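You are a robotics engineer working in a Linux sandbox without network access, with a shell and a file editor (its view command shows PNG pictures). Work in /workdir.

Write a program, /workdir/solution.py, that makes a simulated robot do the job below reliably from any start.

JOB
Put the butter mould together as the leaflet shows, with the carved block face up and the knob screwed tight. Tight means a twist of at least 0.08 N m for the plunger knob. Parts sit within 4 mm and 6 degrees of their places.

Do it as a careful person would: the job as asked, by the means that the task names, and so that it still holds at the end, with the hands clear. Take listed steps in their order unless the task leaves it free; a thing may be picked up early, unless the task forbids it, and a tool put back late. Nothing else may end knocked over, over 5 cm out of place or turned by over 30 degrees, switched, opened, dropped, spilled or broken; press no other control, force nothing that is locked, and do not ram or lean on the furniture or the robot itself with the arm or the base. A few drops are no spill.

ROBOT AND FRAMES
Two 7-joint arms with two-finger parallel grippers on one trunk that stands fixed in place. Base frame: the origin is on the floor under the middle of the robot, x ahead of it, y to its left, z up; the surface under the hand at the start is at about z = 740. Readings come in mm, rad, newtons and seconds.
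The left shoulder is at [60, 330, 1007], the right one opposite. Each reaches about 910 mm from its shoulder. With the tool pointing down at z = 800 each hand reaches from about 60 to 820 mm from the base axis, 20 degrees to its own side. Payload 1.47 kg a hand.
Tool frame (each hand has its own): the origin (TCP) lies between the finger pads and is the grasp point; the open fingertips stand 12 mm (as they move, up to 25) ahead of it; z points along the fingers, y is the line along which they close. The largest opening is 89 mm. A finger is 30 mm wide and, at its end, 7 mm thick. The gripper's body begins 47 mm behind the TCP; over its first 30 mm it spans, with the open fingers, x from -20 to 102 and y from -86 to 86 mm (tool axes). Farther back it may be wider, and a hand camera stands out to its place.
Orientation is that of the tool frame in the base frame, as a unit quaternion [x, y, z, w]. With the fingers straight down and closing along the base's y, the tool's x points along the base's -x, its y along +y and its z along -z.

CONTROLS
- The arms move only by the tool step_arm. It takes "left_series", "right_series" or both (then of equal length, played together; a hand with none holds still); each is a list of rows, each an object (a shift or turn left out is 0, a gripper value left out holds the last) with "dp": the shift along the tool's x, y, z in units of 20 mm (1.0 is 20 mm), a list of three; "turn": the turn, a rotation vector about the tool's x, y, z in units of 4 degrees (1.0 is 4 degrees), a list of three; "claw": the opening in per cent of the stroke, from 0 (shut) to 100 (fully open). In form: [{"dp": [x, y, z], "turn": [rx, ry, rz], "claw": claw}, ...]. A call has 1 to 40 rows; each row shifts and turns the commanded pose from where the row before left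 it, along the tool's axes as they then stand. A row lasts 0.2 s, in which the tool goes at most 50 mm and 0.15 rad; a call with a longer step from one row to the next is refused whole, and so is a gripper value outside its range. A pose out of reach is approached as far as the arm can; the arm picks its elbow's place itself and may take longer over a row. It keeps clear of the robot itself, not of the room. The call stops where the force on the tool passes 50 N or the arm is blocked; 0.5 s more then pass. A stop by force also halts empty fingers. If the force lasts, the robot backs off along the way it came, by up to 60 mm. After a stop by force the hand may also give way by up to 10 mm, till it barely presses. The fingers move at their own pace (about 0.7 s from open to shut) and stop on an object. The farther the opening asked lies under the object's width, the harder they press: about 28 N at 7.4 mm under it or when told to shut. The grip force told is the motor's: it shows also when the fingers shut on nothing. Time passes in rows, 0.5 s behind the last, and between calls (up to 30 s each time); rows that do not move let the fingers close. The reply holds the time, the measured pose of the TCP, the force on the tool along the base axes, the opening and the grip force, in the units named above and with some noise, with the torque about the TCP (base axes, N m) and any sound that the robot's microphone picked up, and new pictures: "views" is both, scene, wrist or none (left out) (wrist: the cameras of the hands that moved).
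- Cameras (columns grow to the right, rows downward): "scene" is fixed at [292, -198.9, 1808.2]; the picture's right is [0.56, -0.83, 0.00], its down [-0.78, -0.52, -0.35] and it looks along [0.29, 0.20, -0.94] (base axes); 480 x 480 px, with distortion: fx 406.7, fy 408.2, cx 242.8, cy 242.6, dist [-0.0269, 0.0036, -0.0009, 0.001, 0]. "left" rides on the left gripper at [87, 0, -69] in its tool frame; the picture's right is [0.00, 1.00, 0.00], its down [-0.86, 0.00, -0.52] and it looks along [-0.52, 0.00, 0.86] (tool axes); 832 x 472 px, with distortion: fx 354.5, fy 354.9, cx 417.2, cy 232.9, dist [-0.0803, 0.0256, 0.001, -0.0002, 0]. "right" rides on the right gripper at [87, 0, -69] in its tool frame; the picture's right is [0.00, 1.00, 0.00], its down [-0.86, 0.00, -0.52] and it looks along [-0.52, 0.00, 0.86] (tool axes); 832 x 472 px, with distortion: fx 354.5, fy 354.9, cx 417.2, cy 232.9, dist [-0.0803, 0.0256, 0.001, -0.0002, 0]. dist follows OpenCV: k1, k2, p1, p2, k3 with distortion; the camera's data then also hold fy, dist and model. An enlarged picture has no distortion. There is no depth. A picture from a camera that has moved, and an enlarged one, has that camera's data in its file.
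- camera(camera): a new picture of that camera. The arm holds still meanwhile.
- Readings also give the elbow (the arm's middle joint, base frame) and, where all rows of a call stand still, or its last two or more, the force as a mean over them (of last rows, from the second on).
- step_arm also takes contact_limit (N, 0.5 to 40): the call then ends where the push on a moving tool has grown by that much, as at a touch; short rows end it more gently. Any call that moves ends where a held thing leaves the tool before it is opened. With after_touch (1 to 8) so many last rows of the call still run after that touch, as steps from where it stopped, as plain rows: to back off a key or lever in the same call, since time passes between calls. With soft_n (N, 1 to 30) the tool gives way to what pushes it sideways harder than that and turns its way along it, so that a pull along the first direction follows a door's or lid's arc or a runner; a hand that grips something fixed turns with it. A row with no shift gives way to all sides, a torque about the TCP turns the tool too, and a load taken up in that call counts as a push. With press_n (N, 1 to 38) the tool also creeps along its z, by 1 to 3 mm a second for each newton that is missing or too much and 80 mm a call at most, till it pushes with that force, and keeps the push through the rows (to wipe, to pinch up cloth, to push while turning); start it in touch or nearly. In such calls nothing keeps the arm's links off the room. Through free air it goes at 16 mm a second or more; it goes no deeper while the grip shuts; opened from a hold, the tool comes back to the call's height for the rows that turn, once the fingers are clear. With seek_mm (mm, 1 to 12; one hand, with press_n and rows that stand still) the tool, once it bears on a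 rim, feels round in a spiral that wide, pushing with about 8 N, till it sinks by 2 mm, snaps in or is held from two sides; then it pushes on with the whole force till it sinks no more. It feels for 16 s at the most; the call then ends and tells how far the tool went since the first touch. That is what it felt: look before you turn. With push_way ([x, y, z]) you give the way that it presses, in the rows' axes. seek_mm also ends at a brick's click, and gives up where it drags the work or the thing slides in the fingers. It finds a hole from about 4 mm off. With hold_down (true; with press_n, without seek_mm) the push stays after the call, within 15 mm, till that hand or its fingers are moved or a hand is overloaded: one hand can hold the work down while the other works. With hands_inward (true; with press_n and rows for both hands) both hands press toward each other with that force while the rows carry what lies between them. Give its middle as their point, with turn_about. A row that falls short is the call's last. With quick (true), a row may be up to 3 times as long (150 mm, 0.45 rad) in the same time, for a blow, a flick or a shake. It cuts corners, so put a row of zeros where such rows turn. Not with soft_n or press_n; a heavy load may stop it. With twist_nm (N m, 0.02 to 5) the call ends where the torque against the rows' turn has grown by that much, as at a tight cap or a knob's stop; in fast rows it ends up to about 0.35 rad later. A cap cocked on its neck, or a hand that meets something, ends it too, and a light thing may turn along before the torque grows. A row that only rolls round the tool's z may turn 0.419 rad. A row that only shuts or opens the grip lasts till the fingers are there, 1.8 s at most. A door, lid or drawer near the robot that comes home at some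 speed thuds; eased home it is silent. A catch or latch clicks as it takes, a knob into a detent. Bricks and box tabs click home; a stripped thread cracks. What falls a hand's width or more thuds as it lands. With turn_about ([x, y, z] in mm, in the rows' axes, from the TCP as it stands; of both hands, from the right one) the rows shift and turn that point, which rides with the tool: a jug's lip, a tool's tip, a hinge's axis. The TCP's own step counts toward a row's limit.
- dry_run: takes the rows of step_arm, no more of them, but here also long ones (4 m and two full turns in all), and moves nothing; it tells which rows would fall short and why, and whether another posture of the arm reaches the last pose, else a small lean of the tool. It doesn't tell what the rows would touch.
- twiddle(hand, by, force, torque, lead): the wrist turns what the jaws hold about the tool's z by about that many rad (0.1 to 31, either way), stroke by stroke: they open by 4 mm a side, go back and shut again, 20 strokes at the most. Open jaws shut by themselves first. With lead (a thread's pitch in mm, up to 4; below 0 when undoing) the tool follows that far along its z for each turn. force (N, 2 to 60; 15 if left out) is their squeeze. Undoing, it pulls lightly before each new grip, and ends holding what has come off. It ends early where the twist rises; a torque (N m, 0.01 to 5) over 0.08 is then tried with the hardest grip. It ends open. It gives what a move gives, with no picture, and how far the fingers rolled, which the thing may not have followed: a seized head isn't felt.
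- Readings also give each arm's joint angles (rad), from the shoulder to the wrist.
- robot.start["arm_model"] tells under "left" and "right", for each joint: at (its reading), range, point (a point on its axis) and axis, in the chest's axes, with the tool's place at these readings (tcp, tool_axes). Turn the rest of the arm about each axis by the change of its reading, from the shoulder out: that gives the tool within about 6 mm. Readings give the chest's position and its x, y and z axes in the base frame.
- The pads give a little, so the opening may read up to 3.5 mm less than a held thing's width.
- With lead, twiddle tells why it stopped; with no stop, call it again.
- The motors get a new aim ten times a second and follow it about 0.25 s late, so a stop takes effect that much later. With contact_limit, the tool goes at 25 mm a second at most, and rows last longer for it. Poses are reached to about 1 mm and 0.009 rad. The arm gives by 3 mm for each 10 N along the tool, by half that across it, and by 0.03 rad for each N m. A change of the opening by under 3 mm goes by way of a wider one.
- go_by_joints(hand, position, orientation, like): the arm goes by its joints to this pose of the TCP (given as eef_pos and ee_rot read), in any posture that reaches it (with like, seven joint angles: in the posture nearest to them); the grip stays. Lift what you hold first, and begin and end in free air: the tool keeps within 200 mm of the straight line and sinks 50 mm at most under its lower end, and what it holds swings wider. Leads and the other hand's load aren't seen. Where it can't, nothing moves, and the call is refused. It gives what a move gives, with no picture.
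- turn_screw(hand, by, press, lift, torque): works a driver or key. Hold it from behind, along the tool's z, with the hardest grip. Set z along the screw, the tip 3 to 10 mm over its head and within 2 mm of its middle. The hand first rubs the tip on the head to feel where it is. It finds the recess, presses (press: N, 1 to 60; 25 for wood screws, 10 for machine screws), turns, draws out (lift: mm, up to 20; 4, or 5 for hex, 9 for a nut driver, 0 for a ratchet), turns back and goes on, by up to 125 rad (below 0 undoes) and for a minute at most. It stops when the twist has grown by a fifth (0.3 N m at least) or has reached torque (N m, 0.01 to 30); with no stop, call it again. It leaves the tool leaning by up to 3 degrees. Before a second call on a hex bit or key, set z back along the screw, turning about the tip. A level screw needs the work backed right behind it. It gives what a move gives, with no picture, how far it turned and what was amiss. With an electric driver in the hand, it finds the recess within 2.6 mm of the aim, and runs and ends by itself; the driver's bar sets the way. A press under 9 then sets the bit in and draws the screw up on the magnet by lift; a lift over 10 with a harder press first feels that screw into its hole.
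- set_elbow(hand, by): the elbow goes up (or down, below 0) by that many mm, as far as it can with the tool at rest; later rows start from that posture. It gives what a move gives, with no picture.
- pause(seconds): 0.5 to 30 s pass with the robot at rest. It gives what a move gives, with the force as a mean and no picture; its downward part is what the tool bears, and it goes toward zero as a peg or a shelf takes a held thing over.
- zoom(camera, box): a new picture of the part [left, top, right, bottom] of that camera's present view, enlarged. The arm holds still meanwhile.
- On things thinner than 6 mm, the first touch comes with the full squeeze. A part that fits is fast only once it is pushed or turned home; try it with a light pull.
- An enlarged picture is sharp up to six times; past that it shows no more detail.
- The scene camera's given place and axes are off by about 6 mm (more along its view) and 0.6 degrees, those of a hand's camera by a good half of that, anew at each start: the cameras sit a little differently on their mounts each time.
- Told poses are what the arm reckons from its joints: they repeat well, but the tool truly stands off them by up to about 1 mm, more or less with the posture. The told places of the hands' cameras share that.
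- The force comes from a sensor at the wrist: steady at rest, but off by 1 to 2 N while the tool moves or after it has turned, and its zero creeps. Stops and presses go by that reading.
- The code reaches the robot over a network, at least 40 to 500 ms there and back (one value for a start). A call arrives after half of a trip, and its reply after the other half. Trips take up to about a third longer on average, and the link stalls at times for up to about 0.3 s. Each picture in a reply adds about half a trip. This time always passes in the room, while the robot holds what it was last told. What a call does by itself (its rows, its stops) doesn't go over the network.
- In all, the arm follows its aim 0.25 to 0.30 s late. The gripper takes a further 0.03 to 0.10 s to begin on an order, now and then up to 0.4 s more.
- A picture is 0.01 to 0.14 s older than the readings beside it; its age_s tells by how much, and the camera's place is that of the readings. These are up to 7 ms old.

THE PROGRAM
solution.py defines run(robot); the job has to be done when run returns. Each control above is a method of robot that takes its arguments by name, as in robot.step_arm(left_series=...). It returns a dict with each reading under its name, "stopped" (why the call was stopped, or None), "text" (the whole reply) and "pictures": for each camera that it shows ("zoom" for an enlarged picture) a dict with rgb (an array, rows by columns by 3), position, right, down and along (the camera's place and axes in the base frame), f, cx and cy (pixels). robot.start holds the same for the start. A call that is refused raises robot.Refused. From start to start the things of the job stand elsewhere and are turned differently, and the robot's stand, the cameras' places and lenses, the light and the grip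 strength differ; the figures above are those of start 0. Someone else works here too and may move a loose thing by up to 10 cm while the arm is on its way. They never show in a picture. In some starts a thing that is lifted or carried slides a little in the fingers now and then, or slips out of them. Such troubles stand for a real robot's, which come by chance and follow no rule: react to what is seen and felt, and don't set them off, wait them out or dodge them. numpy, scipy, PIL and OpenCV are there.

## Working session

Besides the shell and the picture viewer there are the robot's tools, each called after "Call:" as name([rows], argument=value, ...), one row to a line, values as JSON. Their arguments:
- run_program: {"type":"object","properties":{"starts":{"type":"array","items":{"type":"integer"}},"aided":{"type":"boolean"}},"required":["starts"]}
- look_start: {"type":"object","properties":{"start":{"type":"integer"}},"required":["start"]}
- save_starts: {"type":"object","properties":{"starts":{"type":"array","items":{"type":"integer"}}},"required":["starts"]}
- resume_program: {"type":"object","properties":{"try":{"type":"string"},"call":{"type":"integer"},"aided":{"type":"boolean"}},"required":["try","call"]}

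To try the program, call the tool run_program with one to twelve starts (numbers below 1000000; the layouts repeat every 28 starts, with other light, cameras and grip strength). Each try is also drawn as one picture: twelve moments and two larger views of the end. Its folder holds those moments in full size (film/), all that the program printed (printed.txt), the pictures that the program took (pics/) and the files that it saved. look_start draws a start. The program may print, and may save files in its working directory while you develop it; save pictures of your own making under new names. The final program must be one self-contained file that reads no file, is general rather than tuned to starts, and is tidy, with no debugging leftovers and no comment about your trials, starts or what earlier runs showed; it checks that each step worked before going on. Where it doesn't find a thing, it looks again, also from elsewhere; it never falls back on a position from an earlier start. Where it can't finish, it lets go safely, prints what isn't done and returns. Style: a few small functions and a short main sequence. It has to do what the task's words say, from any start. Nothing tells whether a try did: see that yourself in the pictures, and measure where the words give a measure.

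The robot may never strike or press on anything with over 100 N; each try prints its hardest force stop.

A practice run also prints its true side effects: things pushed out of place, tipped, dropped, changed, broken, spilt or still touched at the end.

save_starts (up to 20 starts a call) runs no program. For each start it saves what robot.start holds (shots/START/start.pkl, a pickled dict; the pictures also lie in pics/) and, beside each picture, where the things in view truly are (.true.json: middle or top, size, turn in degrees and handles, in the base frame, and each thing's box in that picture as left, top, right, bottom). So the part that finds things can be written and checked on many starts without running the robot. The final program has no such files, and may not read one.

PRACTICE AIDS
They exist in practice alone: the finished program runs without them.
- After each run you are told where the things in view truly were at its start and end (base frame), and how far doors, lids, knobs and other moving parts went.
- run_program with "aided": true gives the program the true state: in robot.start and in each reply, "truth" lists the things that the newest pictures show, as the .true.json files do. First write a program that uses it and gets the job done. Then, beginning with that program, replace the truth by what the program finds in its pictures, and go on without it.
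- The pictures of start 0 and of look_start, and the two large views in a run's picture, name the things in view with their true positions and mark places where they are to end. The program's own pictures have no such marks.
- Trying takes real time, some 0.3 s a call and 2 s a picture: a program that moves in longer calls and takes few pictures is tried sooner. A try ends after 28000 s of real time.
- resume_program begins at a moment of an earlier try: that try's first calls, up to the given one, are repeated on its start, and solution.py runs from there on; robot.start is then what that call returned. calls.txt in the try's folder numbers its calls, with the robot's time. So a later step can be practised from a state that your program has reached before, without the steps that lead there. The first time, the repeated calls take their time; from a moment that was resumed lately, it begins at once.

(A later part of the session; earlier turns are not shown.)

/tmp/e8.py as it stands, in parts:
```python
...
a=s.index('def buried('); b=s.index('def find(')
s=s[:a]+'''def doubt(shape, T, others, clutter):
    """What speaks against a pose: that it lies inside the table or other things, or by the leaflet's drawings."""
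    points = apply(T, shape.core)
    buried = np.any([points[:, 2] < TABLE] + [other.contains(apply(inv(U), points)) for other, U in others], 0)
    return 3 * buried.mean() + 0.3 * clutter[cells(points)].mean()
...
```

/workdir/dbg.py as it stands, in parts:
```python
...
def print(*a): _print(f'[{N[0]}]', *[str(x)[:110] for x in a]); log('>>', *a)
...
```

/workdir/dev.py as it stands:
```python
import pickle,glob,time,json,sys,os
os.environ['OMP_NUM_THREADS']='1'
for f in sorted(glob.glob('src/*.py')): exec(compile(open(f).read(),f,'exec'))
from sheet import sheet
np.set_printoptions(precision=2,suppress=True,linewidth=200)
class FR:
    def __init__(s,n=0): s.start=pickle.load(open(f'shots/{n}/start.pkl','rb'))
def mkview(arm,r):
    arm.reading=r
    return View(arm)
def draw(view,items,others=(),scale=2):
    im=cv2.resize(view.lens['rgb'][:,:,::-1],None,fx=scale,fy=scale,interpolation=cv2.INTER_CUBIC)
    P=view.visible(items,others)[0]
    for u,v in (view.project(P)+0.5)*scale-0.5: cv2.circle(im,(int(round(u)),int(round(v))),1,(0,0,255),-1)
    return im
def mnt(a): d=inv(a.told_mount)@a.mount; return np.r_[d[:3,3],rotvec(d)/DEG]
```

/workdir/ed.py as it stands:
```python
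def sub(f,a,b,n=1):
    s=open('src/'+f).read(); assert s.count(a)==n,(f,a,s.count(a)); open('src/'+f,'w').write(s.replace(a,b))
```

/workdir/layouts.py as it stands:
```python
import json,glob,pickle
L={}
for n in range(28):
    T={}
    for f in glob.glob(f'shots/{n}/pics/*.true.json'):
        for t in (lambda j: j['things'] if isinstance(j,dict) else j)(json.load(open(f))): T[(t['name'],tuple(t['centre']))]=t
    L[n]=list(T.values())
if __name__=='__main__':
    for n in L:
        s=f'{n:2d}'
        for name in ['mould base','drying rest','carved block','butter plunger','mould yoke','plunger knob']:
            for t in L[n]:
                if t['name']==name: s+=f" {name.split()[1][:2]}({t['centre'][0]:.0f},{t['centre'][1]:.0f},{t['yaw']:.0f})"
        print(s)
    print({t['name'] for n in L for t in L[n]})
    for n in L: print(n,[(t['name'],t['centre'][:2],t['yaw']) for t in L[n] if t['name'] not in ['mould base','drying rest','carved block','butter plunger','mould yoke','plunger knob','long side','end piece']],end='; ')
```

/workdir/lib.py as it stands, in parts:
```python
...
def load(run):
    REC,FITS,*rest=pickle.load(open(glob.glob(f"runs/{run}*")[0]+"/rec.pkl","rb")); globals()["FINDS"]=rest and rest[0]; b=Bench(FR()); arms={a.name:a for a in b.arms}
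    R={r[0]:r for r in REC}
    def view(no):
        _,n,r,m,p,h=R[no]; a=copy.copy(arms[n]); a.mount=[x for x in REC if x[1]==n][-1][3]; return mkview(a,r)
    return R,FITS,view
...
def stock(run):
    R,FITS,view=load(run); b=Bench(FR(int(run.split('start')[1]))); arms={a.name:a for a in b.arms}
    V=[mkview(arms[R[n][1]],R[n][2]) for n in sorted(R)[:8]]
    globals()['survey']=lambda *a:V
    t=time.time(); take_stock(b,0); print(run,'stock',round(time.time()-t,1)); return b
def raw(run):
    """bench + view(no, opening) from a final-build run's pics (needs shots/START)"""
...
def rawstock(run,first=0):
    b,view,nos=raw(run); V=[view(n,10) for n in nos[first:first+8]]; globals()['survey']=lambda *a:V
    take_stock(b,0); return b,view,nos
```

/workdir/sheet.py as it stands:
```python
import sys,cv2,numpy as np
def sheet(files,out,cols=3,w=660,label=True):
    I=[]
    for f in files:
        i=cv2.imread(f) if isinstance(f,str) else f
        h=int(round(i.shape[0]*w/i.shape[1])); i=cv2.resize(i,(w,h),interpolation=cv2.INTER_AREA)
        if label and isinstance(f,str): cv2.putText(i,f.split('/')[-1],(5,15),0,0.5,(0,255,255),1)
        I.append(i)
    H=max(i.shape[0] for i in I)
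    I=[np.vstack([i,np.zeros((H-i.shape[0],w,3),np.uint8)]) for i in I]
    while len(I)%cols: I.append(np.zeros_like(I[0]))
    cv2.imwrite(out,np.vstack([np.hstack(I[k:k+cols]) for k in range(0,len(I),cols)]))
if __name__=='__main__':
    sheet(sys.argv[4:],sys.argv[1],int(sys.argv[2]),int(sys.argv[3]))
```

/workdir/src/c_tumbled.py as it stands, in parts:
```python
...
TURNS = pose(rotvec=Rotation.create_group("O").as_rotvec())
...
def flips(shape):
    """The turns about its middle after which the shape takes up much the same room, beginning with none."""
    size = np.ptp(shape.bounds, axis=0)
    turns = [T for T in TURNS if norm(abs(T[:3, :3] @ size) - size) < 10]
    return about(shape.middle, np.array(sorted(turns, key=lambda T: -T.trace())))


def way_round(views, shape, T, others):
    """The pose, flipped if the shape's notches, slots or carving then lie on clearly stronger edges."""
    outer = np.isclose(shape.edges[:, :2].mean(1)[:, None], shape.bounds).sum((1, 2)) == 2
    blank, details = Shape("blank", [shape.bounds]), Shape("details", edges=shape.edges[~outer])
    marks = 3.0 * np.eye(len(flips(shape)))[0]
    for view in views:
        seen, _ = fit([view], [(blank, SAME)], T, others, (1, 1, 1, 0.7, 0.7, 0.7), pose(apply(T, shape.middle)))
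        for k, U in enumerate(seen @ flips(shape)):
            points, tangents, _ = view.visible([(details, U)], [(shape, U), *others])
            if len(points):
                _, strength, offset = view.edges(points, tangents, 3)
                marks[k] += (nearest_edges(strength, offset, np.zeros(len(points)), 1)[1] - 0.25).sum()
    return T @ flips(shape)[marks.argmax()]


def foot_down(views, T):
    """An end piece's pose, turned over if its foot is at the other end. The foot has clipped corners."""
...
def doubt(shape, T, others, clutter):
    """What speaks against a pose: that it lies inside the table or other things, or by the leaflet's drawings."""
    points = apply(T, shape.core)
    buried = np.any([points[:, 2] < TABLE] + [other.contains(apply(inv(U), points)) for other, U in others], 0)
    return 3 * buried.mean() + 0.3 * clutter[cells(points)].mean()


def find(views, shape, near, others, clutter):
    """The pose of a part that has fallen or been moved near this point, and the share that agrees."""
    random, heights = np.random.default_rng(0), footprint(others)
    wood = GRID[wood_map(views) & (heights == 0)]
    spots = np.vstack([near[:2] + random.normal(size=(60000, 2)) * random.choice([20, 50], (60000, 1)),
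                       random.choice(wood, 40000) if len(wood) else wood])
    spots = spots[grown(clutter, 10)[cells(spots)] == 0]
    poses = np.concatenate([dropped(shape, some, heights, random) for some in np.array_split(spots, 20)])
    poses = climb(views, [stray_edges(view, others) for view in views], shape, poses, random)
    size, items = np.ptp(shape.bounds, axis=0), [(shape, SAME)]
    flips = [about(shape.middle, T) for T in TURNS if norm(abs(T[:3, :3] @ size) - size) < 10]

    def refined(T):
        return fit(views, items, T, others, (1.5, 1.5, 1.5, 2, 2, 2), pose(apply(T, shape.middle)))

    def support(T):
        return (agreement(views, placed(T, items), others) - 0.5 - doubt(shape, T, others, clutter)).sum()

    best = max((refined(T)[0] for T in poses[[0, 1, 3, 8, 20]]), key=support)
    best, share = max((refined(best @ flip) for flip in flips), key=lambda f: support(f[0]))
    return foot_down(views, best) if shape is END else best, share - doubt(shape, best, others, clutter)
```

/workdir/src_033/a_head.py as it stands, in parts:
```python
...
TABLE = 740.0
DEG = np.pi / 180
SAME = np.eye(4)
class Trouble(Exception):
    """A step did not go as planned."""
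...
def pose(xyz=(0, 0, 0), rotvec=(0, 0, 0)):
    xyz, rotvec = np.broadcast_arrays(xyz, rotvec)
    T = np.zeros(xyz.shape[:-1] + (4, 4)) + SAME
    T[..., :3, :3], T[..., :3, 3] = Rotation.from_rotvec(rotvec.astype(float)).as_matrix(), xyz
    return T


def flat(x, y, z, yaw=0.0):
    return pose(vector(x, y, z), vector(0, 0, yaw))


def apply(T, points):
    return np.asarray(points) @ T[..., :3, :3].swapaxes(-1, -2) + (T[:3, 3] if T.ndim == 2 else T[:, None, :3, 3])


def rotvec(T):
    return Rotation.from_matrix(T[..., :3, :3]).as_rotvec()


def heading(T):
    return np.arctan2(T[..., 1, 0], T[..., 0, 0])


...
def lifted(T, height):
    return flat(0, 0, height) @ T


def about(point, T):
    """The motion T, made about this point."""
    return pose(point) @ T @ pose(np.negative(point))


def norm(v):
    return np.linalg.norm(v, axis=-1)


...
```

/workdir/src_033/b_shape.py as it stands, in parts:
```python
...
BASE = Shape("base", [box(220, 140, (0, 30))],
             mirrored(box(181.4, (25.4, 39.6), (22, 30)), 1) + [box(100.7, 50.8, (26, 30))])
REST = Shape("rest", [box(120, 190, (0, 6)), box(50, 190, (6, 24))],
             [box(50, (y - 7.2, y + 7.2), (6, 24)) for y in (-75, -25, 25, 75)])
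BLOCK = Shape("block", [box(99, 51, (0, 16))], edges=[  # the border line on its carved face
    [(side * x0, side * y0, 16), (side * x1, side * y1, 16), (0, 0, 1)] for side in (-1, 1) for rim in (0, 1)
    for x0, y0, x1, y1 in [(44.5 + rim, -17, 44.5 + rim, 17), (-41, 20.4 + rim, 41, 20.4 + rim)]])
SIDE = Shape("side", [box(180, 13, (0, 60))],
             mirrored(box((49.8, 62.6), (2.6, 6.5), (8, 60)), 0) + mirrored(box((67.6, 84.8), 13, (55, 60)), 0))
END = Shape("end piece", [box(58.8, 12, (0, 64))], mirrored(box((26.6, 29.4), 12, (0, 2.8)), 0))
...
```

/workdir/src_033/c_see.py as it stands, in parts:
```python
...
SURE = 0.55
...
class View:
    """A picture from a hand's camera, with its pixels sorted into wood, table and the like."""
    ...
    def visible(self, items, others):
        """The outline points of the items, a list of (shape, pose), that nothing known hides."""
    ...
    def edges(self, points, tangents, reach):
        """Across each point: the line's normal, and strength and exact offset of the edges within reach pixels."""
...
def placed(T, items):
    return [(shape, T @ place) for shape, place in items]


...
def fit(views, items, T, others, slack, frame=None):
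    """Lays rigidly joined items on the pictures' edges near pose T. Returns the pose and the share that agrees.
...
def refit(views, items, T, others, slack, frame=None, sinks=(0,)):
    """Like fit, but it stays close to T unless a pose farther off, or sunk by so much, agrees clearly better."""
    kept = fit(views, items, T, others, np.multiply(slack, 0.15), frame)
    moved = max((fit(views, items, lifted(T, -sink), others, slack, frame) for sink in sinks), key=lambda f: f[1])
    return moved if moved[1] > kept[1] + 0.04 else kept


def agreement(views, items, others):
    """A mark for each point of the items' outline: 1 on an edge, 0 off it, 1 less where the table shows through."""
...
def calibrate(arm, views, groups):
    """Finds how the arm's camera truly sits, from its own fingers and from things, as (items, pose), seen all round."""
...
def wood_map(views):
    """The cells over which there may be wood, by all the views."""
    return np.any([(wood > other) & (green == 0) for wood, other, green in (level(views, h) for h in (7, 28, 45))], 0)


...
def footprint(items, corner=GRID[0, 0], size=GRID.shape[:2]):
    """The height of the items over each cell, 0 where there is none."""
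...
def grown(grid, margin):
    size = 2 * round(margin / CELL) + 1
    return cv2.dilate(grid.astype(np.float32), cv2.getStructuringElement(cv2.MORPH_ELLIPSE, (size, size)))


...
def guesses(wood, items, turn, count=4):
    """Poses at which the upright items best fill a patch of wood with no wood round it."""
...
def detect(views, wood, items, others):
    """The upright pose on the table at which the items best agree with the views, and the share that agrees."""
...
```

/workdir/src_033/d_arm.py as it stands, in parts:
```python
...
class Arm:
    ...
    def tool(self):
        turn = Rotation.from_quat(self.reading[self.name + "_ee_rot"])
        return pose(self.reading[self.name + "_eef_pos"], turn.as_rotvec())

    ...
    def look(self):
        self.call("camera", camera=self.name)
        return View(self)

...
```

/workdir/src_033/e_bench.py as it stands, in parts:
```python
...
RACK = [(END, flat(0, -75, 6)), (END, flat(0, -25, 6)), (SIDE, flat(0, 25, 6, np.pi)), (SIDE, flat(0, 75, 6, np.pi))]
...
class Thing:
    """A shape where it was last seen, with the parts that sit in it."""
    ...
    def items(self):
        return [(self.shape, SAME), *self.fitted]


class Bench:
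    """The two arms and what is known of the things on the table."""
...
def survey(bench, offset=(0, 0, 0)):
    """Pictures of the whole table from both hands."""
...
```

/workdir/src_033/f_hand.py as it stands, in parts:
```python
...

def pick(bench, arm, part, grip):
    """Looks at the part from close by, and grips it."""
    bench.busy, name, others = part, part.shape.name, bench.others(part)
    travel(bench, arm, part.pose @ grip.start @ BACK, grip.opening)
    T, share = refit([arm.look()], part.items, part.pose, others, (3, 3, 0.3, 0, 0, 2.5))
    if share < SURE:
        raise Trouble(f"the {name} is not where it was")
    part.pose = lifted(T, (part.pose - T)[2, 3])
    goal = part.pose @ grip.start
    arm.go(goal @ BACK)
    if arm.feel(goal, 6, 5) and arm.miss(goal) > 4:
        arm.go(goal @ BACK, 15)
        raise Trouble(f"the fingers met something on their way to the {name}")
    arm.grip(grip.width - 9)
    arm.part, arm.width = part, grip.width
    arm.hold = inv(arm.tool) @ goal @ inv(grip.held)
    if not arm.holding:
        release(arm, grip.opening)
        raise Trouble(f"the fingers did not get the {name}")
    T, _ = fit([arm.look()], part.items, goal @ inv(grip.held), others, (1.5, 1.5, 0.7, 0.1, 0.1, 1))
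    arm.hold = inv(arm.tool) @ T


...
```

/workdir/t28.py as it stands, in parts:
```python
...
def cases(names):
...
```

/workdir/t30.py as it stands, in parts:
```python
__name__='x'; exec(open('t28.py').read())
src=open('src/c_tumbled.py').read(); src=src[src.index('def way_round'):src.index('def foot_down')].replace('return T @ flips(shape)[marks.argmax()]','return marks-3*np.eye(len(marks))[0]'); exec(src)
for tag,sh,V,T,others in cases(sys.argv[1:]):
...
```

```bash
cd /workdir && cat > t31.py <<'EOF'
__name__='x'; exec(open('t28.py').read())
ims=[]
for tag,sh,V,T,others in cases(['side']):
    if tag not in ('79 pick','02710 pick 104'): continue
    T,s=fit(V,[(sh,SAME)],T,others,(1.5,1.5,1.5,2,2,2),pose(apply(T,sh.middle))); f=flips(sh)[3]; print(np.diag(f))
    U,s=fit(V,[(sh,SAME)],T@f,others,(1.5,1.5,1.5,2,2,2),pose(apply(T,sh.middle))); d=inv(T)@U@inv(f); print(tag,s,apply(d,sh.middle)-sh.middle,rotvec(d)/DEG)
    U2,s=refit(V,[(sh,SAME)],T@f,others,(3,3,0.3,0,0,2.5)); d=inv(T)@U2@inv(f); print(' as in pick',s,apply(d,sh.middle)-sh.middle,rotvec(d)/DEG, np.diag(inv(T)@way_round(V,sh,U2,others)))
    ims+=[draw(V[0],[(sh,X)],others,2)[:, 560:1100] for X in (T,U)]
sheet(ims,'v/a.png',4,380)
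EOF
python3 t31.py
```

```text
[-1. -1.  1.  1.]
79 pick 0.7814345069228752 [ 0.07 -2.12 -0.34] [-3.91  0.82 -0.09]
 as in pick 0.7744706600960198 [ 0.   -0.05 -0.  ] [ 0.    0.   -0.03] [1. 1. 1. 1.]
[-1. -1.  1.  1.]
02710 pick 104 0.8232826220573717 [ 0.02 -1.38  0.15] [-2.59 -0.05  0.01]
 as in pick 0.7913002405825383 [ 0.01 -0.03  0.  ] [0.   0.   0.03] [1. 1. 1. 1.]
```

View /workdir/v/a.png

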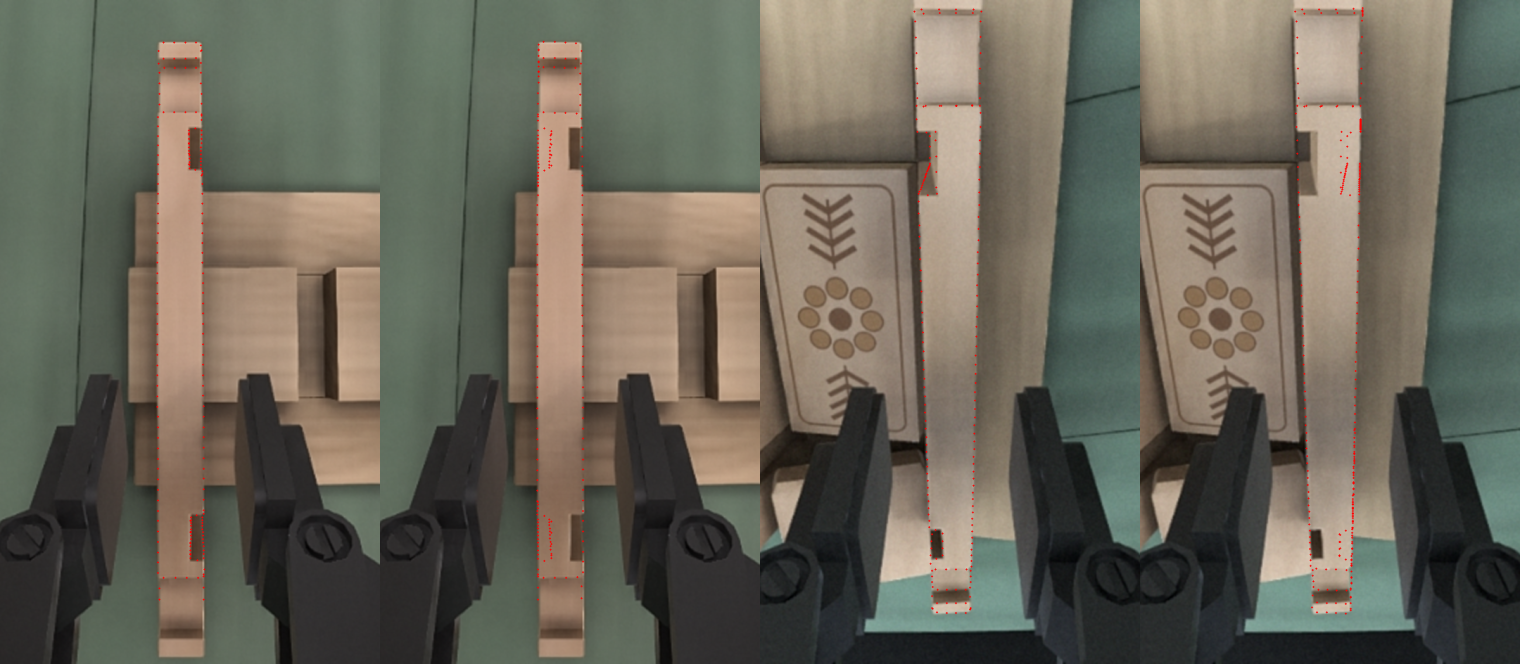

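```bash
cd /workdir && python3 - <<'EOF'
from ed import sub
sub('c_tumbled.py','''    """The pose, flipped if the shape's notches, slots or carving then lie on clearly stronger edges."""
''','''    """The pose of a side or the block, flipped if its notches, slots or carving then lie on clearly stronger edges."""
    if shape not in (SIDE, BLOCK):
        return T
''')
sub('c_tumbled.py','''    size, items = np.ptp(shape.bounds, axis=0), [(shape, SAME)]
    flips = [about(shape.middle, T) for T in TURNS if norm(abs(T[:3, :3] @ size) - size) < 10]
''','''    items = [(shape, SAME)]
''')
sub('c_tumbled.py','''    best, share = max((refined(best @ flip) for flip in flips), key=lambda f: support(f[0]))
    return foot_down(views, best) if shape is END else best, share - doubt(shape, best, others, clutter)
''','''    best = max((refined(T)[0] for T in best @ flips(shape)), key=support)
    best, share = refined(way_round(views, shape, best, others))
    return foot_down(views, best) if shape is END else best, share - doubt(shape, best, others, clutter)
''')
sub('f_hand.py','''    T, share = refit([arm.look()], part.items, part.pose, others, (3, 3, 0.3, 0, 0, 2.5))
    if share < SURE:
        raise Trouble(f"the {name} is not where it was")
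    part.pose = lifted(T, (part.pose - T)[2, 3])
    goal''','''    sight_part(bench, arm.look(), part)
    goal''')
sub('f_hand.py','''def pick(bench, arm, part, grip):''','''def sight_part(bench, view, part):
    """Makes sure from close by that the part lies as thought, and measures its place."""
    others = bench.others(part)
    T, share = refit([view], part.items, part.pose, others, (3, 3, 0.3, 0, 0, 2.5))
    if share < SURE:
        raise Trouble(f"the {part.shape.name} is not where it was")
    part.pose = way_round([view], part.shape, lifted(T, (part.pose - T)[2, 3]), others)
    if not np.allclose(part.pose[:3, :3], T[:3, :3]):
        raise Trouble(f"the {part.shape.name} lies another way round than it seemed")


def pick(bench, arm, part, grip):''')
EOF
cat > t32.py <<'EOF'
exec(open('lib.py').read())
b,view,nos=raw('035_start41'); V=[view(n,10) for n in nos[:8]]
base,s=detect(V,wood_map(V),[(BASE,SAME)],[]); print('base',base[:2,3],heading(base)/DEG,s)
for a in b.arms: calibrate(a,V,[([(BASE,SAME)],base)]); print(mnt(a))
w=wood_map(V); th=Thing(REST,SAME,RACK); known=[(BASE,base)]
free=np.float32(w&(grown(footprint(known),3)==0))
G=guesses(free,th.items,2*np.pi)
for g in G: print(g[:2,3],round(heading(g)/DEG),fit(V,th.items,g,known,(4,4,0,0,0,4))[1])
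T=flat(557,348,TABLE,-101*DEG); print('true',fit(V,th.items,T,known,(4,4,0,0,0,4))[1])
im=np.dstack([w*150,(footprint(placed(T,th.items))>0)*100,(footprint(placed(G[0],th.items))>0)*150 if G else w*0]).astype(np.uint8)[::-1,::-1][100:330,60:360]
sheet([draw(v,placed(T,th.items),scale=1) for v in V[:3]]+[im.copy()],'v/a.png',2,620)
EOF
python3 t32.py; ls runs/035_start38/pics/*.png | sed -n 12,20p | xargs -n1 basename | tr '\n' ' '; sed -n 19,36p runs/035_start38/calls.txt | tr '\n' ';'
```

```text
base [559.94 111.83] 168.40262595985496 0.7369251525968105
[ 1.48  1.71 11.15 -0.02  0.05  0.31]
[-0.57  1.89  8.08 -0.16 -0.03  0.11]
[555. 340.] -100 0.937990327504881
[897.5 747.5] -173 0.206737193547678
[152.5 397.5] -89 0.2590449191643644
[517.5 742.5] -179 0.1875256897184824
true 0.9376866984370352
029_left.png 036_left.png 038_left.png 041_left.png 043_left.png 046_left.png 049_left.png 053_left.png 056_left.png 19 38.7 s camera;20 72.1 s step_arm;21 75.4 s step_arm;22 76.6 s step_arm;23 76.8 s camera;24 78.1 s step_arm;25 80.9 s step_arm;26 82.2 s step_arm;27 86.4 s step_arm;28 86.6 s camera;29 89.5 s step_arm;30 89.7 s camera;31 92.6 s step_arm;32 92.7 s camera;33 95.6 s step_arm;34 95.9 s camera;35 103.2 s step_arm;36 103.4 s camera;
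```

View /workdir/v/a.png

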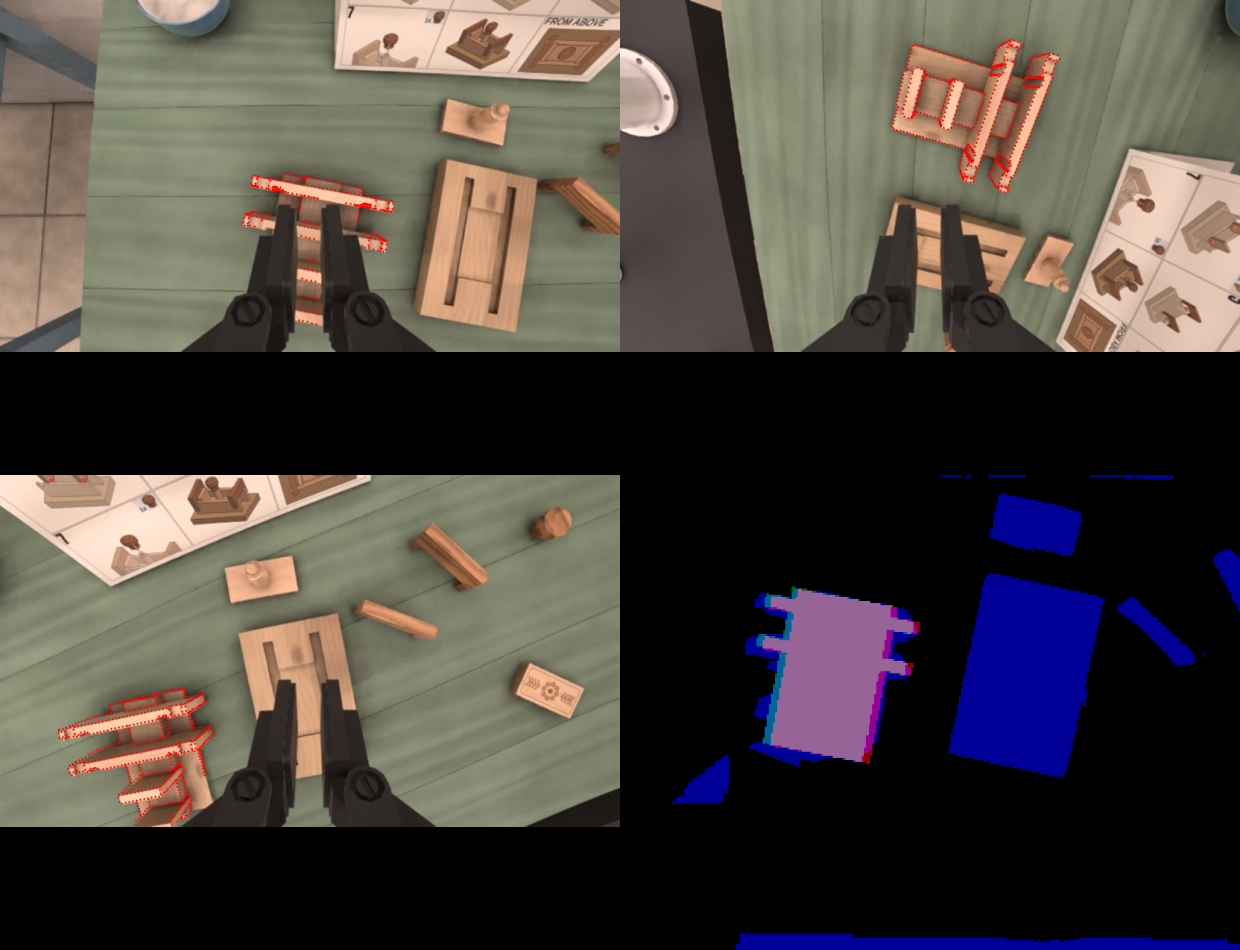

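```bash
cd /workdir && cat > t33.py <<'EOF'
exec(open('lib.py').read())
_d=detect
def detect(views,wood,items,others):
    T,s=_d(views,wood,items,others); print('  ',items[0][0].name,T[:2,3],round(heading(T)/DEG),round(s,2)); return T,s
for first in (0,8):
    try: b,view,nos=rawstock('035_start41',first); print([mnt(a) for a in b.arms])
    except Trouble as e: print(e)
EOF
python3 t33.py; head -45 runs/035_start41/calls.txt | awk '{printf "%s:%s %s; ",$1,$2,$4}'; python3 sheet.py v/a.png 3 500 runs/035_start38/pics/{029_left,036_left,038_left}.png runs/035_start79/pics/{062_right,070_right,077_right}.png
```

```text
   base [559.94 111.83] 168 0.74
   base [556.27 107.54] 168 0.97
   rest [555.7  347.75] -101 0.94
   plunger [738.12  95.38] 76 0.89
   block [ 414.89 -239.71] 43 0.96
   yoke [ 658.05 -153.45] 27 0.95
   yoke [609.49 -50.9 ] 47 0.93
   knob [ 646.47 -324.08] 0 0.84
[array([ 1.63,  1.75, 11.15, -0.  , -0.01,  0.35]), array([-0.59,  1.88,  8.07, -0.16, -0.02,  0.1 ])]
   base [559.1  112.19] 168 0.77
   base [556.23 107.44] 168 0.95
   rest [555.87 347.35] -101 0.92
   plunger [738.03  95.26] 76 0.88
   block [ 414.92 -239.38] 43 0.96
   yoke [609.61 -51.06] 47 0.95
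   yoke [ 657.72 -153.57] 26 0.94
   knob [ 646.47 -324.01] 0 0.83
[array([ 1.66,  1.76, 11.15, -0.  , -0.03,  0.34]), array([-0.64,  1.87,  8.07, -0.17,  0.  ,  0.09])]
1:3.5 go_by_joints; 2:6.8 go_by_joints; 3:9.0 step_arm; 4:9.0 camera; 5:12.5 step_arm; 6:12.6 camera; 7:16.5 step_arm; 8:16.5 camera; 9:19.2 step_arm; 10:19.2 camera; 11:22.9 step_arm; 12:24.9 step_arm; 13:25.0 camera; 14:28.5 step_arm; 15:28.5 camera; 16:32.5 step_arm; 17:32.5 camera; 18:35.2 step_arm; 19:35.3 camera; 20:56.5 go_by_joints; 21:59.1 go_by_joints; 22:61.3 step_arm; 23:61.4 camera; 24:64.8 step_arm; 25:64.9 camera; 26:68.9 step_arm; 27:68.9 camera; 28:71.6 step_arm; 29:71.7 camera; 30:75.5 step_arm; 31:78.5 step_arm; 32:78.6 camera; 33:82.1 step_arm; 34:82.1 camera; 35:86.0 step_arm; 36:86.1 camera; 37:88.8 step_arm; 38:88.8 camera; 39:114.1 step_arm; 40:118.5 step_arm; 41:120.4 step_arm; 42:120.5 camera; 43:123.3 step_arm; 44:124.5 step_arm; 45:124.5 camera; 
```

View /workdir/v/a.png

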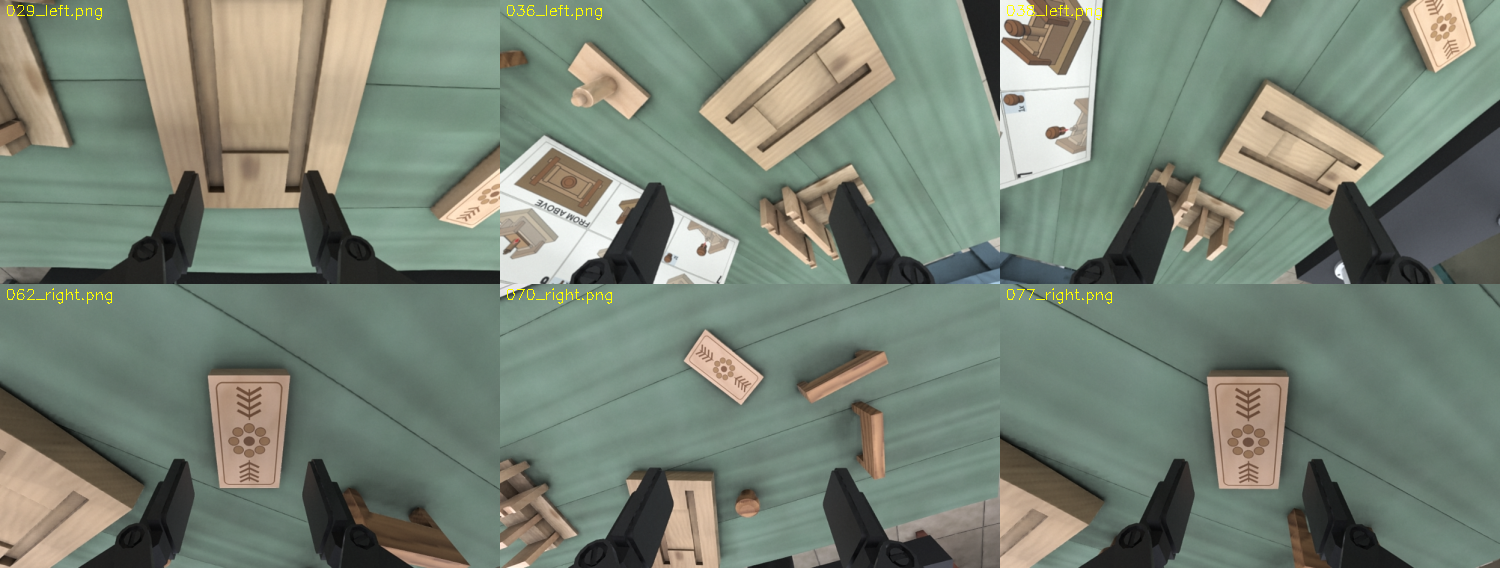

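```bash
cd /workdir && cat > t34.py <<'EOF'
exec(open('lib.py').read())
_d=detect; L=[]
def detect(views,wood,items,others):
    T,s=_d(views,wood,items,others); L.append(f'{items[0][0].name} {T[:2,3].round()} {round(heading(T)/DEG)} {s:.2f}'); return T,s
for seed in range(int(sys.argv[1]),int(sys.argv[2])):
    r=np.random.default_rng(seed); b,view,nos=raw('035_start41'); V=[view(n,10) for n in nos[:8]]; L.clear()
    for v in V: v.tool=v.tool@pose(r.normal(size=3)*.08,r.normal(size=3)*3e-4)
    base,s=detect(V,wood_map(V),[(BASE,SAME)],[])
    for a in b.arms: calibrate(a,V,[([(BASE,SAME)],base)])
    w=wood_map(V); base,s=detect(V,w,[(BASE,SAME)],[]); detect(V,w,Thing(REST,SAME,RACK).items,[(BASE,base)])
    print(seed,L,[mnt(a)[:3].round(1) for a in b.arms],flush=True)
EOF
(python3 t34.py 0 7 > /tmp/o1 2>&1 & python3 t34.py 7 14 >/tmp/o2 2>&1; wait); cat /tmp/o1 /tmp/o2 | sed 's/array//g'
```

```text
0 ['base [560. 112.] 168 0.74', 'base [556. 108.] 168 0.97', 'rest [556. 348.] -101 0.93'] [([ 1.5,  1.7, 11.1]), ([-0.5,  1.9,  8.1])]
1 ['base [560. 112.] 168 0.73', 'base [556. 108.] 168 0.97', 'rest [556. 348.] -101 0.94'] [([ 1.5,  1.7, 11.2]), ([-0.6,  1.9,  8.1])]
2 ['base [559. 112.] 168 0.76', 'base [556. 107.] 168 0.96', 'rest [556. 348.] -101 0.94'] [([ 1.5,  1.7, 11.2]), ([-0.5,  1.9,  8.1])]
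3 ['base [559. 111.] 168 0.74', 'base [556. 107.] 168 0.97', 'rest [556. 348.] -101 0.94'] [([ 1.4,  1.8, 11.2]), ([-0.6,  1.9,  8.1])]
4 ['base [558. 112.] 168 0.74', 'base [556. 107.] 168 0.96', 'rest [556. 348.] -101 0.94'] [([ 1.4,  1.8, 11.2]), ([-0.6,  1.9,  8.1])]
5 ['base [558. 112.] 168 0.74', 'base [556. 108.] 168 0.97', 'rest [556. 348.] -101 0.93'] [([ 1.4,  1.8, 11.2]), ([-0.6,  1.9,  8.1])]
6 ['base [560. 112.] 168 0.74', 'base [556. 107.] 168 0.97', 'rest [556. 348.] -101 0.94'] [([ 1.5,  1.7, 11.2]), ([-0.6,  1.8,  8.1])]
7 ['base [560. 112.] 168 0.73', 'base [556. 108.] 168 0.97', 'rest [556. 348.] -101 0.94'] [([ 1.5,  1.8, 11.1]), ([-0.6,  1.9,  8.1])]
8 ['base [558. 112.] 168 0.74', 'base [556. 108.] 168 0.97', 'rest [556. 348.] -101 0.94'] [([ 1.5,  1.8, 11.2]), ([-0.6,  1.9,  8.1])]
9 ['base [559. 112.] 168 0.75', 'base [556. 107.] 168 0.96', 'rest [556. 348.] -101 0.94'] [([ 1.5,  1.8, 11.1]), ([-0.6,  1.9,  8.1])]
10 ['base [560. 111.] 168 0.73', 'base [556. 108.] 168 0.97', 'rest [556. 348.] -101 0.93'] [([ 1.5,  1.8, 11.2]), ([-0.6,  1.9,  8.1])]
11 ['base [558. 112.] 168 0.73', 'base [556. 107.] 168 0.97', 'rest [556. 348.] -101 0.94'] [([ 1.5,  1.8, 11.2]), ([-0.6,  1.9,  8.1])]
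12 ['base [560. 112.] 168 0.75', 'base [556. 107.] 168 0.96', 'rest [556. 348.] -101 0.94'] [([ 1.4,  1.9, 11.2]), ([-0.5,  1.9,  8.1])]
13 ['base [560. 111.] 168 0.72', 'base [556. 108.] 168 0.97', 'rest [556. 348.] -101 0.93'] [([ 1.4,  1.7, 11.2]), ([-0.6,  1.9,  8.1])]
```

```bash
cd /workdir && python3 - <<'EOF'
import pickle,cv2,json,numpy as np
s=pickle.load(open('shots/41/start.pkl','rb'))
for n in ('left','right'):
    a=s['pictures'][n]; b=cv2.imread(f'runs/035_start41/pics/000_{n}.png')[:,:,::-1]; j=json.load(open(f'runs/035_start41/pics/000_{n}.json'))
    print(n,abs(a['rgb'].astype(int)-b).mean(),a['position'],j['position'],a['along'],j['along'],a['f'],j['f'])
print(json.load(open('runs/035_start41/pics/005_left.json')))
EOF
cat runs/035_start41/printed.txt; cat > t35.py <<'EOF'
exec(open('lib.py').read())
_s=sighting
def sighting(view,items,T,others,slack):
    U,share=fit([view],items,T,others,slack); print('    ',items[0][0].name[:8],round(share,2),(inv(T)@U)[:3,3]); return _s(view,items,T,others,slack)
b,view,nos=raw('035_start41')
for a in b.arms:
    a.reading=dict(a.reading,pictures={a.name:dict(a.reading['pictures'][a.name],rgb=cv2.imread(f'runs/035_start41/pics/000_{a.name}.png')[:,:,::-1].copy())}); a.first_view=View(a); a.first_view.hand=[]
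V=[view(n,10) for n in nos[:8]]
base,s=detect(V,wood_map(V),[(BASE,SAME)],[]); print(base[:2,3],s)
for a in b.arms: calibrate(a,V,[([(BASE,SAME)],base)]); print(mnt(a))
w=wood_map(V); base,s=detect(V,w,[(BASE,SAME)],[]); print(base[:2,3],s,detect(V,w,Thing(REST,SAME,RACK).items,[(BASE,base)])[1])
EOF
python3 t35.py
```

```text
left 0.0 [ 305.1  296.  1120.1] [305.1, 296.0, 1120.1] [ 5.158e-01  3.000e-04 -8.567e-01] [0.5158, 0.0003, -0.8567] 354.5 354.5
right 0.0 [ 301.4  -48.9 1131.1] [301.4, -48.9, 1131.1] [ 5.159e-01 -7.000e-04 -8.566e-01] [0.5159, -0.0007, -0.8566] 354.5 354.5
{'position': [628.4, 350.1, 1147.6], 'right': [-0.0011, -1.0, 0.0026], 'down': [-0.9966, 0.0009, -0.0834], 'along': [0.0834, -0.0027, -0.9966], 'f': 354.5, 'cx': 417.2, 'cy': 232.9, 'fy': 354.9, 'dist': [-0.0803, 0.0256, 0.001, -0.0002, 0], 'model': 'radial', 'age_s': 0.019}
the rest is not found
the plunger is not where it was
The mould is together, and the knob is tight.
[559.94 111.83] 0.7369251525968105
     base 0.95 [ 0.9   4.2  10.08]
     base 0.94 [4.41 1.53 7.77]
     base 0.95 [0.64 4.46 9.91]
     base 0.92 [-0.27  4.64  3.37]
     outline  0.83 [ 7.28 -1.46 -8.66]
[ 1.48  1.71 11.15 -0.02  0.05  0.31]
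     base 0.92 [1.52 2.69 5.01]
     base 0.76 [ 0.    2.62 -0.79]
     base 0.98 [0.13 2.13 5.81]
     base 0.98 [ 3.73 -0.21  5.9 ]
     outline  0.91 [ 5.92  0.67 -5.73]
[-0.57  1.89  8.08 -0.16 -0.03  0.11]
[556.27 107.54] 0.9696753257544279 0.937990327504881
```

```bash
cd /workdir && cat > t36.py <<'EOF'
exec(open('lib.py').read())
A=[]
for run in sorted(glob.glob('runs/03[01]*')):
    REC,*_=pickle.load(open(run+'/rec.pkl','rb')); b=Bench(FR()); arms={a.name:a for a in b.arms}
    for no,n,r,*_ in REC:
        j=r['pictures'][n]; T=pose(j['position'],Rotation.from_matrix(np.c_[j['right'],j['down'],j['along']]).as_rotvec())@inv(arms[n].told_mount)
        d=inv(T)@pose(r[n+'_eef_pos'],Rotation.from_quat(r[n+'_ee_rot']).as_rotvec()); A.append((norm(d[:3,3]),norm(rotvec(d))/DEG))
A=np.array(A); print(len(A),np.percentile(A,[50,90,99,100],axis=0).T)
EOF
python3 t36.py
```

```text
721 [[1.44 2.37 2.94 3.32]
 [0.14 0.21 0.27 0.34]]
```

```bash
cd /workdir && cat > t36.py <<'EOF'
exec(open('lib.py').read())
for run in sorted(glob.glob('runs/03[01]*'))[::2]:
    REC,*_=pickle.load(open(run+'/rec.pkl','rb'))
    for name in ('left','right'):
        A=[]; j=json.load(open(run+f'/pics/000_{name}.json'))
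        for no,n,r,*_ in REC:
            if n!=name: continue
            j=r['pictures'][n]; C=pose(j['position'],Rotation.from_matrix(np.c_[j['right'],j['down'],j['along']]).as_rotvec())
            m=inv(pose(r[n+'_eef_pos'],Rotation.from_quat(r[n+'_ee_rot']).as_rotvec()))@C; A.append(np.r_[m[:3,3],rotvec(m)/DEG])
        A=np.array(A); med=np.median(A,0); print(run[5:],name[0],med[:3],'dev mm',np.percentile(norm((A-med)[:,:3]),[50,90,100]),'deg',np.percentile(norm((A-med)[:,3:]),[50,90,100]))
print(Bench(FR()).arms[0].told_mount[:3,3],Bench(FR(41)).arms[0].told_mount[:3,3], [k for k in REC[0][2]][:30]); print(REC[0][2]['text'][:300])
EOF
python3 t36.py
```

```text
030_start30 l [ 86.01   0.12 -70.16] dev mm [0.67 1.36 2.24] deg [0.09 0.14 0.24]
030_start30 r [ 87.14  -0.4  -68.86] dev mm [0.83 1.48 1.95] deg [0.11 0.16 0.19]
030_start35 l [ 86.82  -1.32 -70.54] dev mm [1.31 2.37 2.99] deg [0.13 0.23 0.34]
030_start35 r [ 86.73   0.96 -68.72] dev mm [0.79 1.82 2.41] deg [0.12 0.21 0.29]
031_start29 l [ 86.17   0.02 -70.13] dev mm [0.86 1.44 1.6 ] deg [0.09 0.25 0.34]
031_start29 r [ 87.15  -0.44 -68.9 ] dev mm [0.57 1.23 1.58] deg [0.1  0.18 0.32]
031_start36 l [ 86.21  -1.04 -70.44] dev mm [0.98 2.15 2.41] deg [0.11 0.16 0.21]
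031_start36 r [ 87.07  -0.6  -68.73] dev mm [0.83 1.48 2.14] deg [0.1  0.16 0.19]
031_start43 l [ 87.9    0.66 -70.55] dev mm [0.98 2.31 2.8 ] deg [0.1  0.15 0.23]
031_start43 r [ 85.51  -0.65 -68.9 ] dev mm [0.62 1.36 2.75] deg [0.1  0.16 0.19]
[ 87.1    1.13 -70.  ] [ 88.1   -0.26 -70.5 ] ['stopped', 'text', 'time_s', 'left_eef_pos', 'left_ee_rot', 'left_force', 'left_wrist_torque', 'left_grip_width', 'left_finger_force', 'left_joint angles', 'left_elbow', 'right_eef_pos', 'right_ee_rot', 'right_force', 'right_wrist_torque', 'right_grip_width', 'right_finger_force', 'right_joint angles', 'right_elbow', 'chest position', 'chest axes', 'pictures', 'arm_model', "left joints allow a turn about the tool's z of", 'taken']
taken
```

```bash
cd /workdir && cat > t37.py <<'EOF'
exec(open('lib.py').read())
from layouts import L
def report(tag,b,V,n):
    out=[]
    for th in b.things:
        c=apply(th.pose,th.shape.middle); ts=[t for t in L[n] if th.shape.name in t['name']]
        out.append((agreement(V,placed(th.pose,th.items),b.others(th)).mean(),min(norm(np.array(t['centre'][:2])-c[:2]) for t in ts) if ts else np.nan))
    # spread of single-view fits
    sp=[norm((fit([v],b.base.items,b.base.pose,b.others(b.base),(2,2,2,.15,.15,.8))[0]-b.base.pose)[:3,3]) for v in V if len(v.visible([(BASE,b.base.pose)],[])[0])>100]
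    print(tag,'share',np.mean(out,0)[0].round(3),'err',np.array(out)[:,1].round(1),'spread',np.round(sp,1),flush=True)
for run in sys.argv[1:]:
    n=int(run.split('start')[1]); b=stock(run); report(run+' readings',b,survey(),n)
    b,view,nos=rawstock(run); report(run+' pictures',b,survey(),n)
EOF
(python3 t37.py 024_start18 026_start10 > /tmp/o1 2>&1 & python3 t37.py 024_start22 023_start13 >/tmp/o2 2>&1; wait); grep -hv stock /tmp/o1 /tmp/o2; grep -n "camera" runs/031_start43/calls.txt | head -1; python3 - <<'EOF'
import pickle,numpy as np
s=pickle.load(open('/workdir/shots/41/start.pkl','rb')); print({k:s[k] for k in s if k.startswith('left_ee')}, {k:v for k,v in s['pictures']['left'].items() if k!='rgb'})
EOF
```

```text
024_start18 readings share 0.923 err [0.3 0.4 0.7 1.5 0.1 0.3 1.5] spread [1.8 0.9 0.8 1.1 0.4 0.7]
024_start18 pictures share 0.903 err [1.5 1.7 2.1 1.5 1.7 1.3 0.6] spread [3.8 1.8 1.7 0.6 1.1 0.8]
026_start10 readings share 0.897 err [0.6 1.7 0.5 1.  0.4 0.5 0.3] spread [1.3 1.8 1.2 1.9 1.4 0.6]
026_start10 pictures share 0.905 err [1.2 1.3 1.2 1.6 0.7 1.2 1.2] spread [1.1 0.4 0.7 1.7 0.9 0.5]
024_start22 readings share 0.942 err [0.3 nan 0.5 0.7 0.8 0.7 0.8] spread [0.7 0.4 0.4 1.7 1.8 0.8 0.6]
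024_start22 pictures share 0.933 err [0.7 nan 2.  0.4 0.9 0.7 0.4] spread [0.3 1.1 0.5 2.3 2.2 0.8 0.2]
023_start13 readings share 0.913 err [0.7 0.1 0.7 0.6 0.5 0.7 0.1] spread [0.5 1.4 0.3 1.7 0.6 1.8 0.4]
023_start13 pictures share 0.903 err [1.2 1.4 1.5 1.2 1.  0.7 1.1] spread [0.9 1.  0.8 1.4 1.1 2.3 0.5]
4:4 9.4 s camera
{'left_eef_pos': [393.2, 296.4, 1049.6], 'left_ee_rot': [0.0, 1.0, 0.001, 0.0]} {'position': array([ 305.1,  296. , 1120.1]), 'right': array([1.e-04, 1.e+00, 5.e-04]), 'down': array([ 8.567e-01, -4.000e-04,  5.158e-01]), 'along': array([ 5.158e-01,  3.000e-04, -8.567e-01]), 'f': 354.5, 'cx': 417.2, 'cy': 232.9, 'fy': 354.9, 'dist': array([-0.0803,  0.0256,  0.001 , -0.0002,  0.    ]), 'model': 'radial', 'age_s': 0.015}
```

```bash
cd /workdir && sed -i 's/r.normal(size=3)\*.08,r.normal(size=3)\*3e-4/r.normal(size=3)*.7,r.normal(size=3)*1.3e-3/' t34.py && (python3 t34.py 0 10 > /tmp/o1 2>&1 & python3 t34.py 10 20 >/tmp/o2 2>&1; wait); cat /tmp/o1 /tmp/o2 | sed 's/array//g' | cut -c1-150
```

```text
0 ['base [558. 113.] 168 0.75', 'base [556. 109.] 168 0.96', 'rest [556. 349.] -101 0.84'] [([ 1.5,  1.9, 11.1]), ([-0.4,  1.9,  8.1])]
1 ['base [558. 112.] 168 0.75', 'base [556. 108.] 168 0.95', 'rest [555. 348.] -101 0.92'] [([ 1.6,  1.8, 11.1]), ([-0.5,  2. ,  8. ])]
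2 ['base [560. 110.] 168 0.75', 'base [556. 108.] 168 0.92', 'rest [556. 348.] -101 0.93'] [([ 1.5,  1.7, 11.2]), ([-0.4,  1.6,  8.2])]
3 ['base [559. 111.] 168 0.75', 'base [555. 107.] 168 0.96', 'rest [555. 346.] -101 0.90'] [([ 1.1,  1.8, 11.2]), ([-0.5,  1.8,  8.1])]
4 ['base [559. 113.] 168 0.73', 'base [557. 107.] 168 0.92', 'rest [556. 348.] -101 0.90'] [([ 1.2,  1.9, 11.1]), ([-0.8,  2. ,  8. ])]
5 ['base [560. 112.] 168 0.73', 'base [557. 108.] 168 0.92', 'rest [555. 348.] -101 0.87'] [([ 1.3,  1.7, 11.2]), ([-0.7,  2.2,  7.9])]
6 ['base [559. 112.] 168 0.76', 'base [556. 107.] 168 0.95', 'rest [556. 348.] -101 0.94'] [([ 1.9,  1.8, 11.2]), ([-0.7,  1.8,  8.1])]
7 ['base [560. 111.] 168 0.74', 'base [557. 108.] 168 0.98', 'rest [556. 348.] -101 0.93'] [([ 1.7,  1.9, 11.1]), ([-0.6,  2. ,  8. ])]
8 ['base [559. 111.] 167 0.69', 'base [556. 108.] 168 0.96', 'rest [555. 348.] -101 0.89'] [([ 1.4,  1.8, 11.1]), ([-0.9,  2. ,  8. ])]
9 ['base [560. 111.] 168 0.76', 'base [556. 107.] 168 0.94', 'rest [556. 348.] -101 0.92'] [([ 1.5,  2. , 11.1]), ([-0.5,  2. ,  8. ])]
10 ['base [560. 112.] 168 0.72', 'base [556. 108.] 168 0.97', 'rest [555. 348.] -101 0.88'] [([ 1.5,  1.8, 11.1]), ([-0.7,  2. ,  8.1])]
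11 ['base [560. 111.] 168 0.75', 'base [556. 108.] 168 0.97', 'rest [556. 348.] -101 0.94'] [([ 1.8,  1.7, 11.2]), ([-0.5,  1.9,  8.1])]
12 ['base [559. 112.] 168 0.78', 'base [555. 108.] 168 0.91', 'rest [555. 348.] -101 0.88'] [([ 1.5,  1.8, 11.2]), ([-0.3,  1.8,  8.1])]
13 ['base [560. 112.] 169 0.70', 'base [557. 108.] 168 0.92', 'rest [556. 348.] -101 0.82'] [([ 1.1,  1.4, 11.3]), ([-0.6,  2. ,  8. ])]
14 ['base [559. 112.] 168 0.77', 'base [555. 108.] 168 0.95', 'rest [555. 348.] -101 0.91'] [([ 1.9,  1.7, 11.3]), ([-0.4,  1.8,  8.1])]
15 ['base [560. 111.] 168 0.77', 'base [556. 107.] 168 0.97', 'rest [556. 347.] -101 0.93'] [([ 1.2,  1.8, 11.1]), ([-0.5,  1.8,  8.1])]
16 ['base [559. 112.] 168 0.77', 'base [556. 108.] 168 0.96', 'rest [556. 348.] -101 0.92'] [([ 1.5,  1.8, 11.1]), ([-0.4,  1.5,  8.2])]
17 ['base [559. 111.] 168 0.72', 'base [556. 108.] 168 0.88', 'rest [556. 347.] -101 0.90'] [([ 1.5,  2. , 11.1]), ([-0.5,  2.1,  8. ])]
18 ['base [560. 110.] 168 0.75', 'base [556. 107.] 168 0.96', 'rest [556. 347.] -101 0.91'] [([ 1.2,  1.7, 11.2]), ([-0.7,  1.9,  8.1])]
19 ['base [557. 112.] 168 0.72', 'base [556. 108.] 168 0.95', 'rest [556. 348.] -101 0.91'] [([ 1.6,  1.8, 11.1]), ([-0.6,  2.2,  7.9])]
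```

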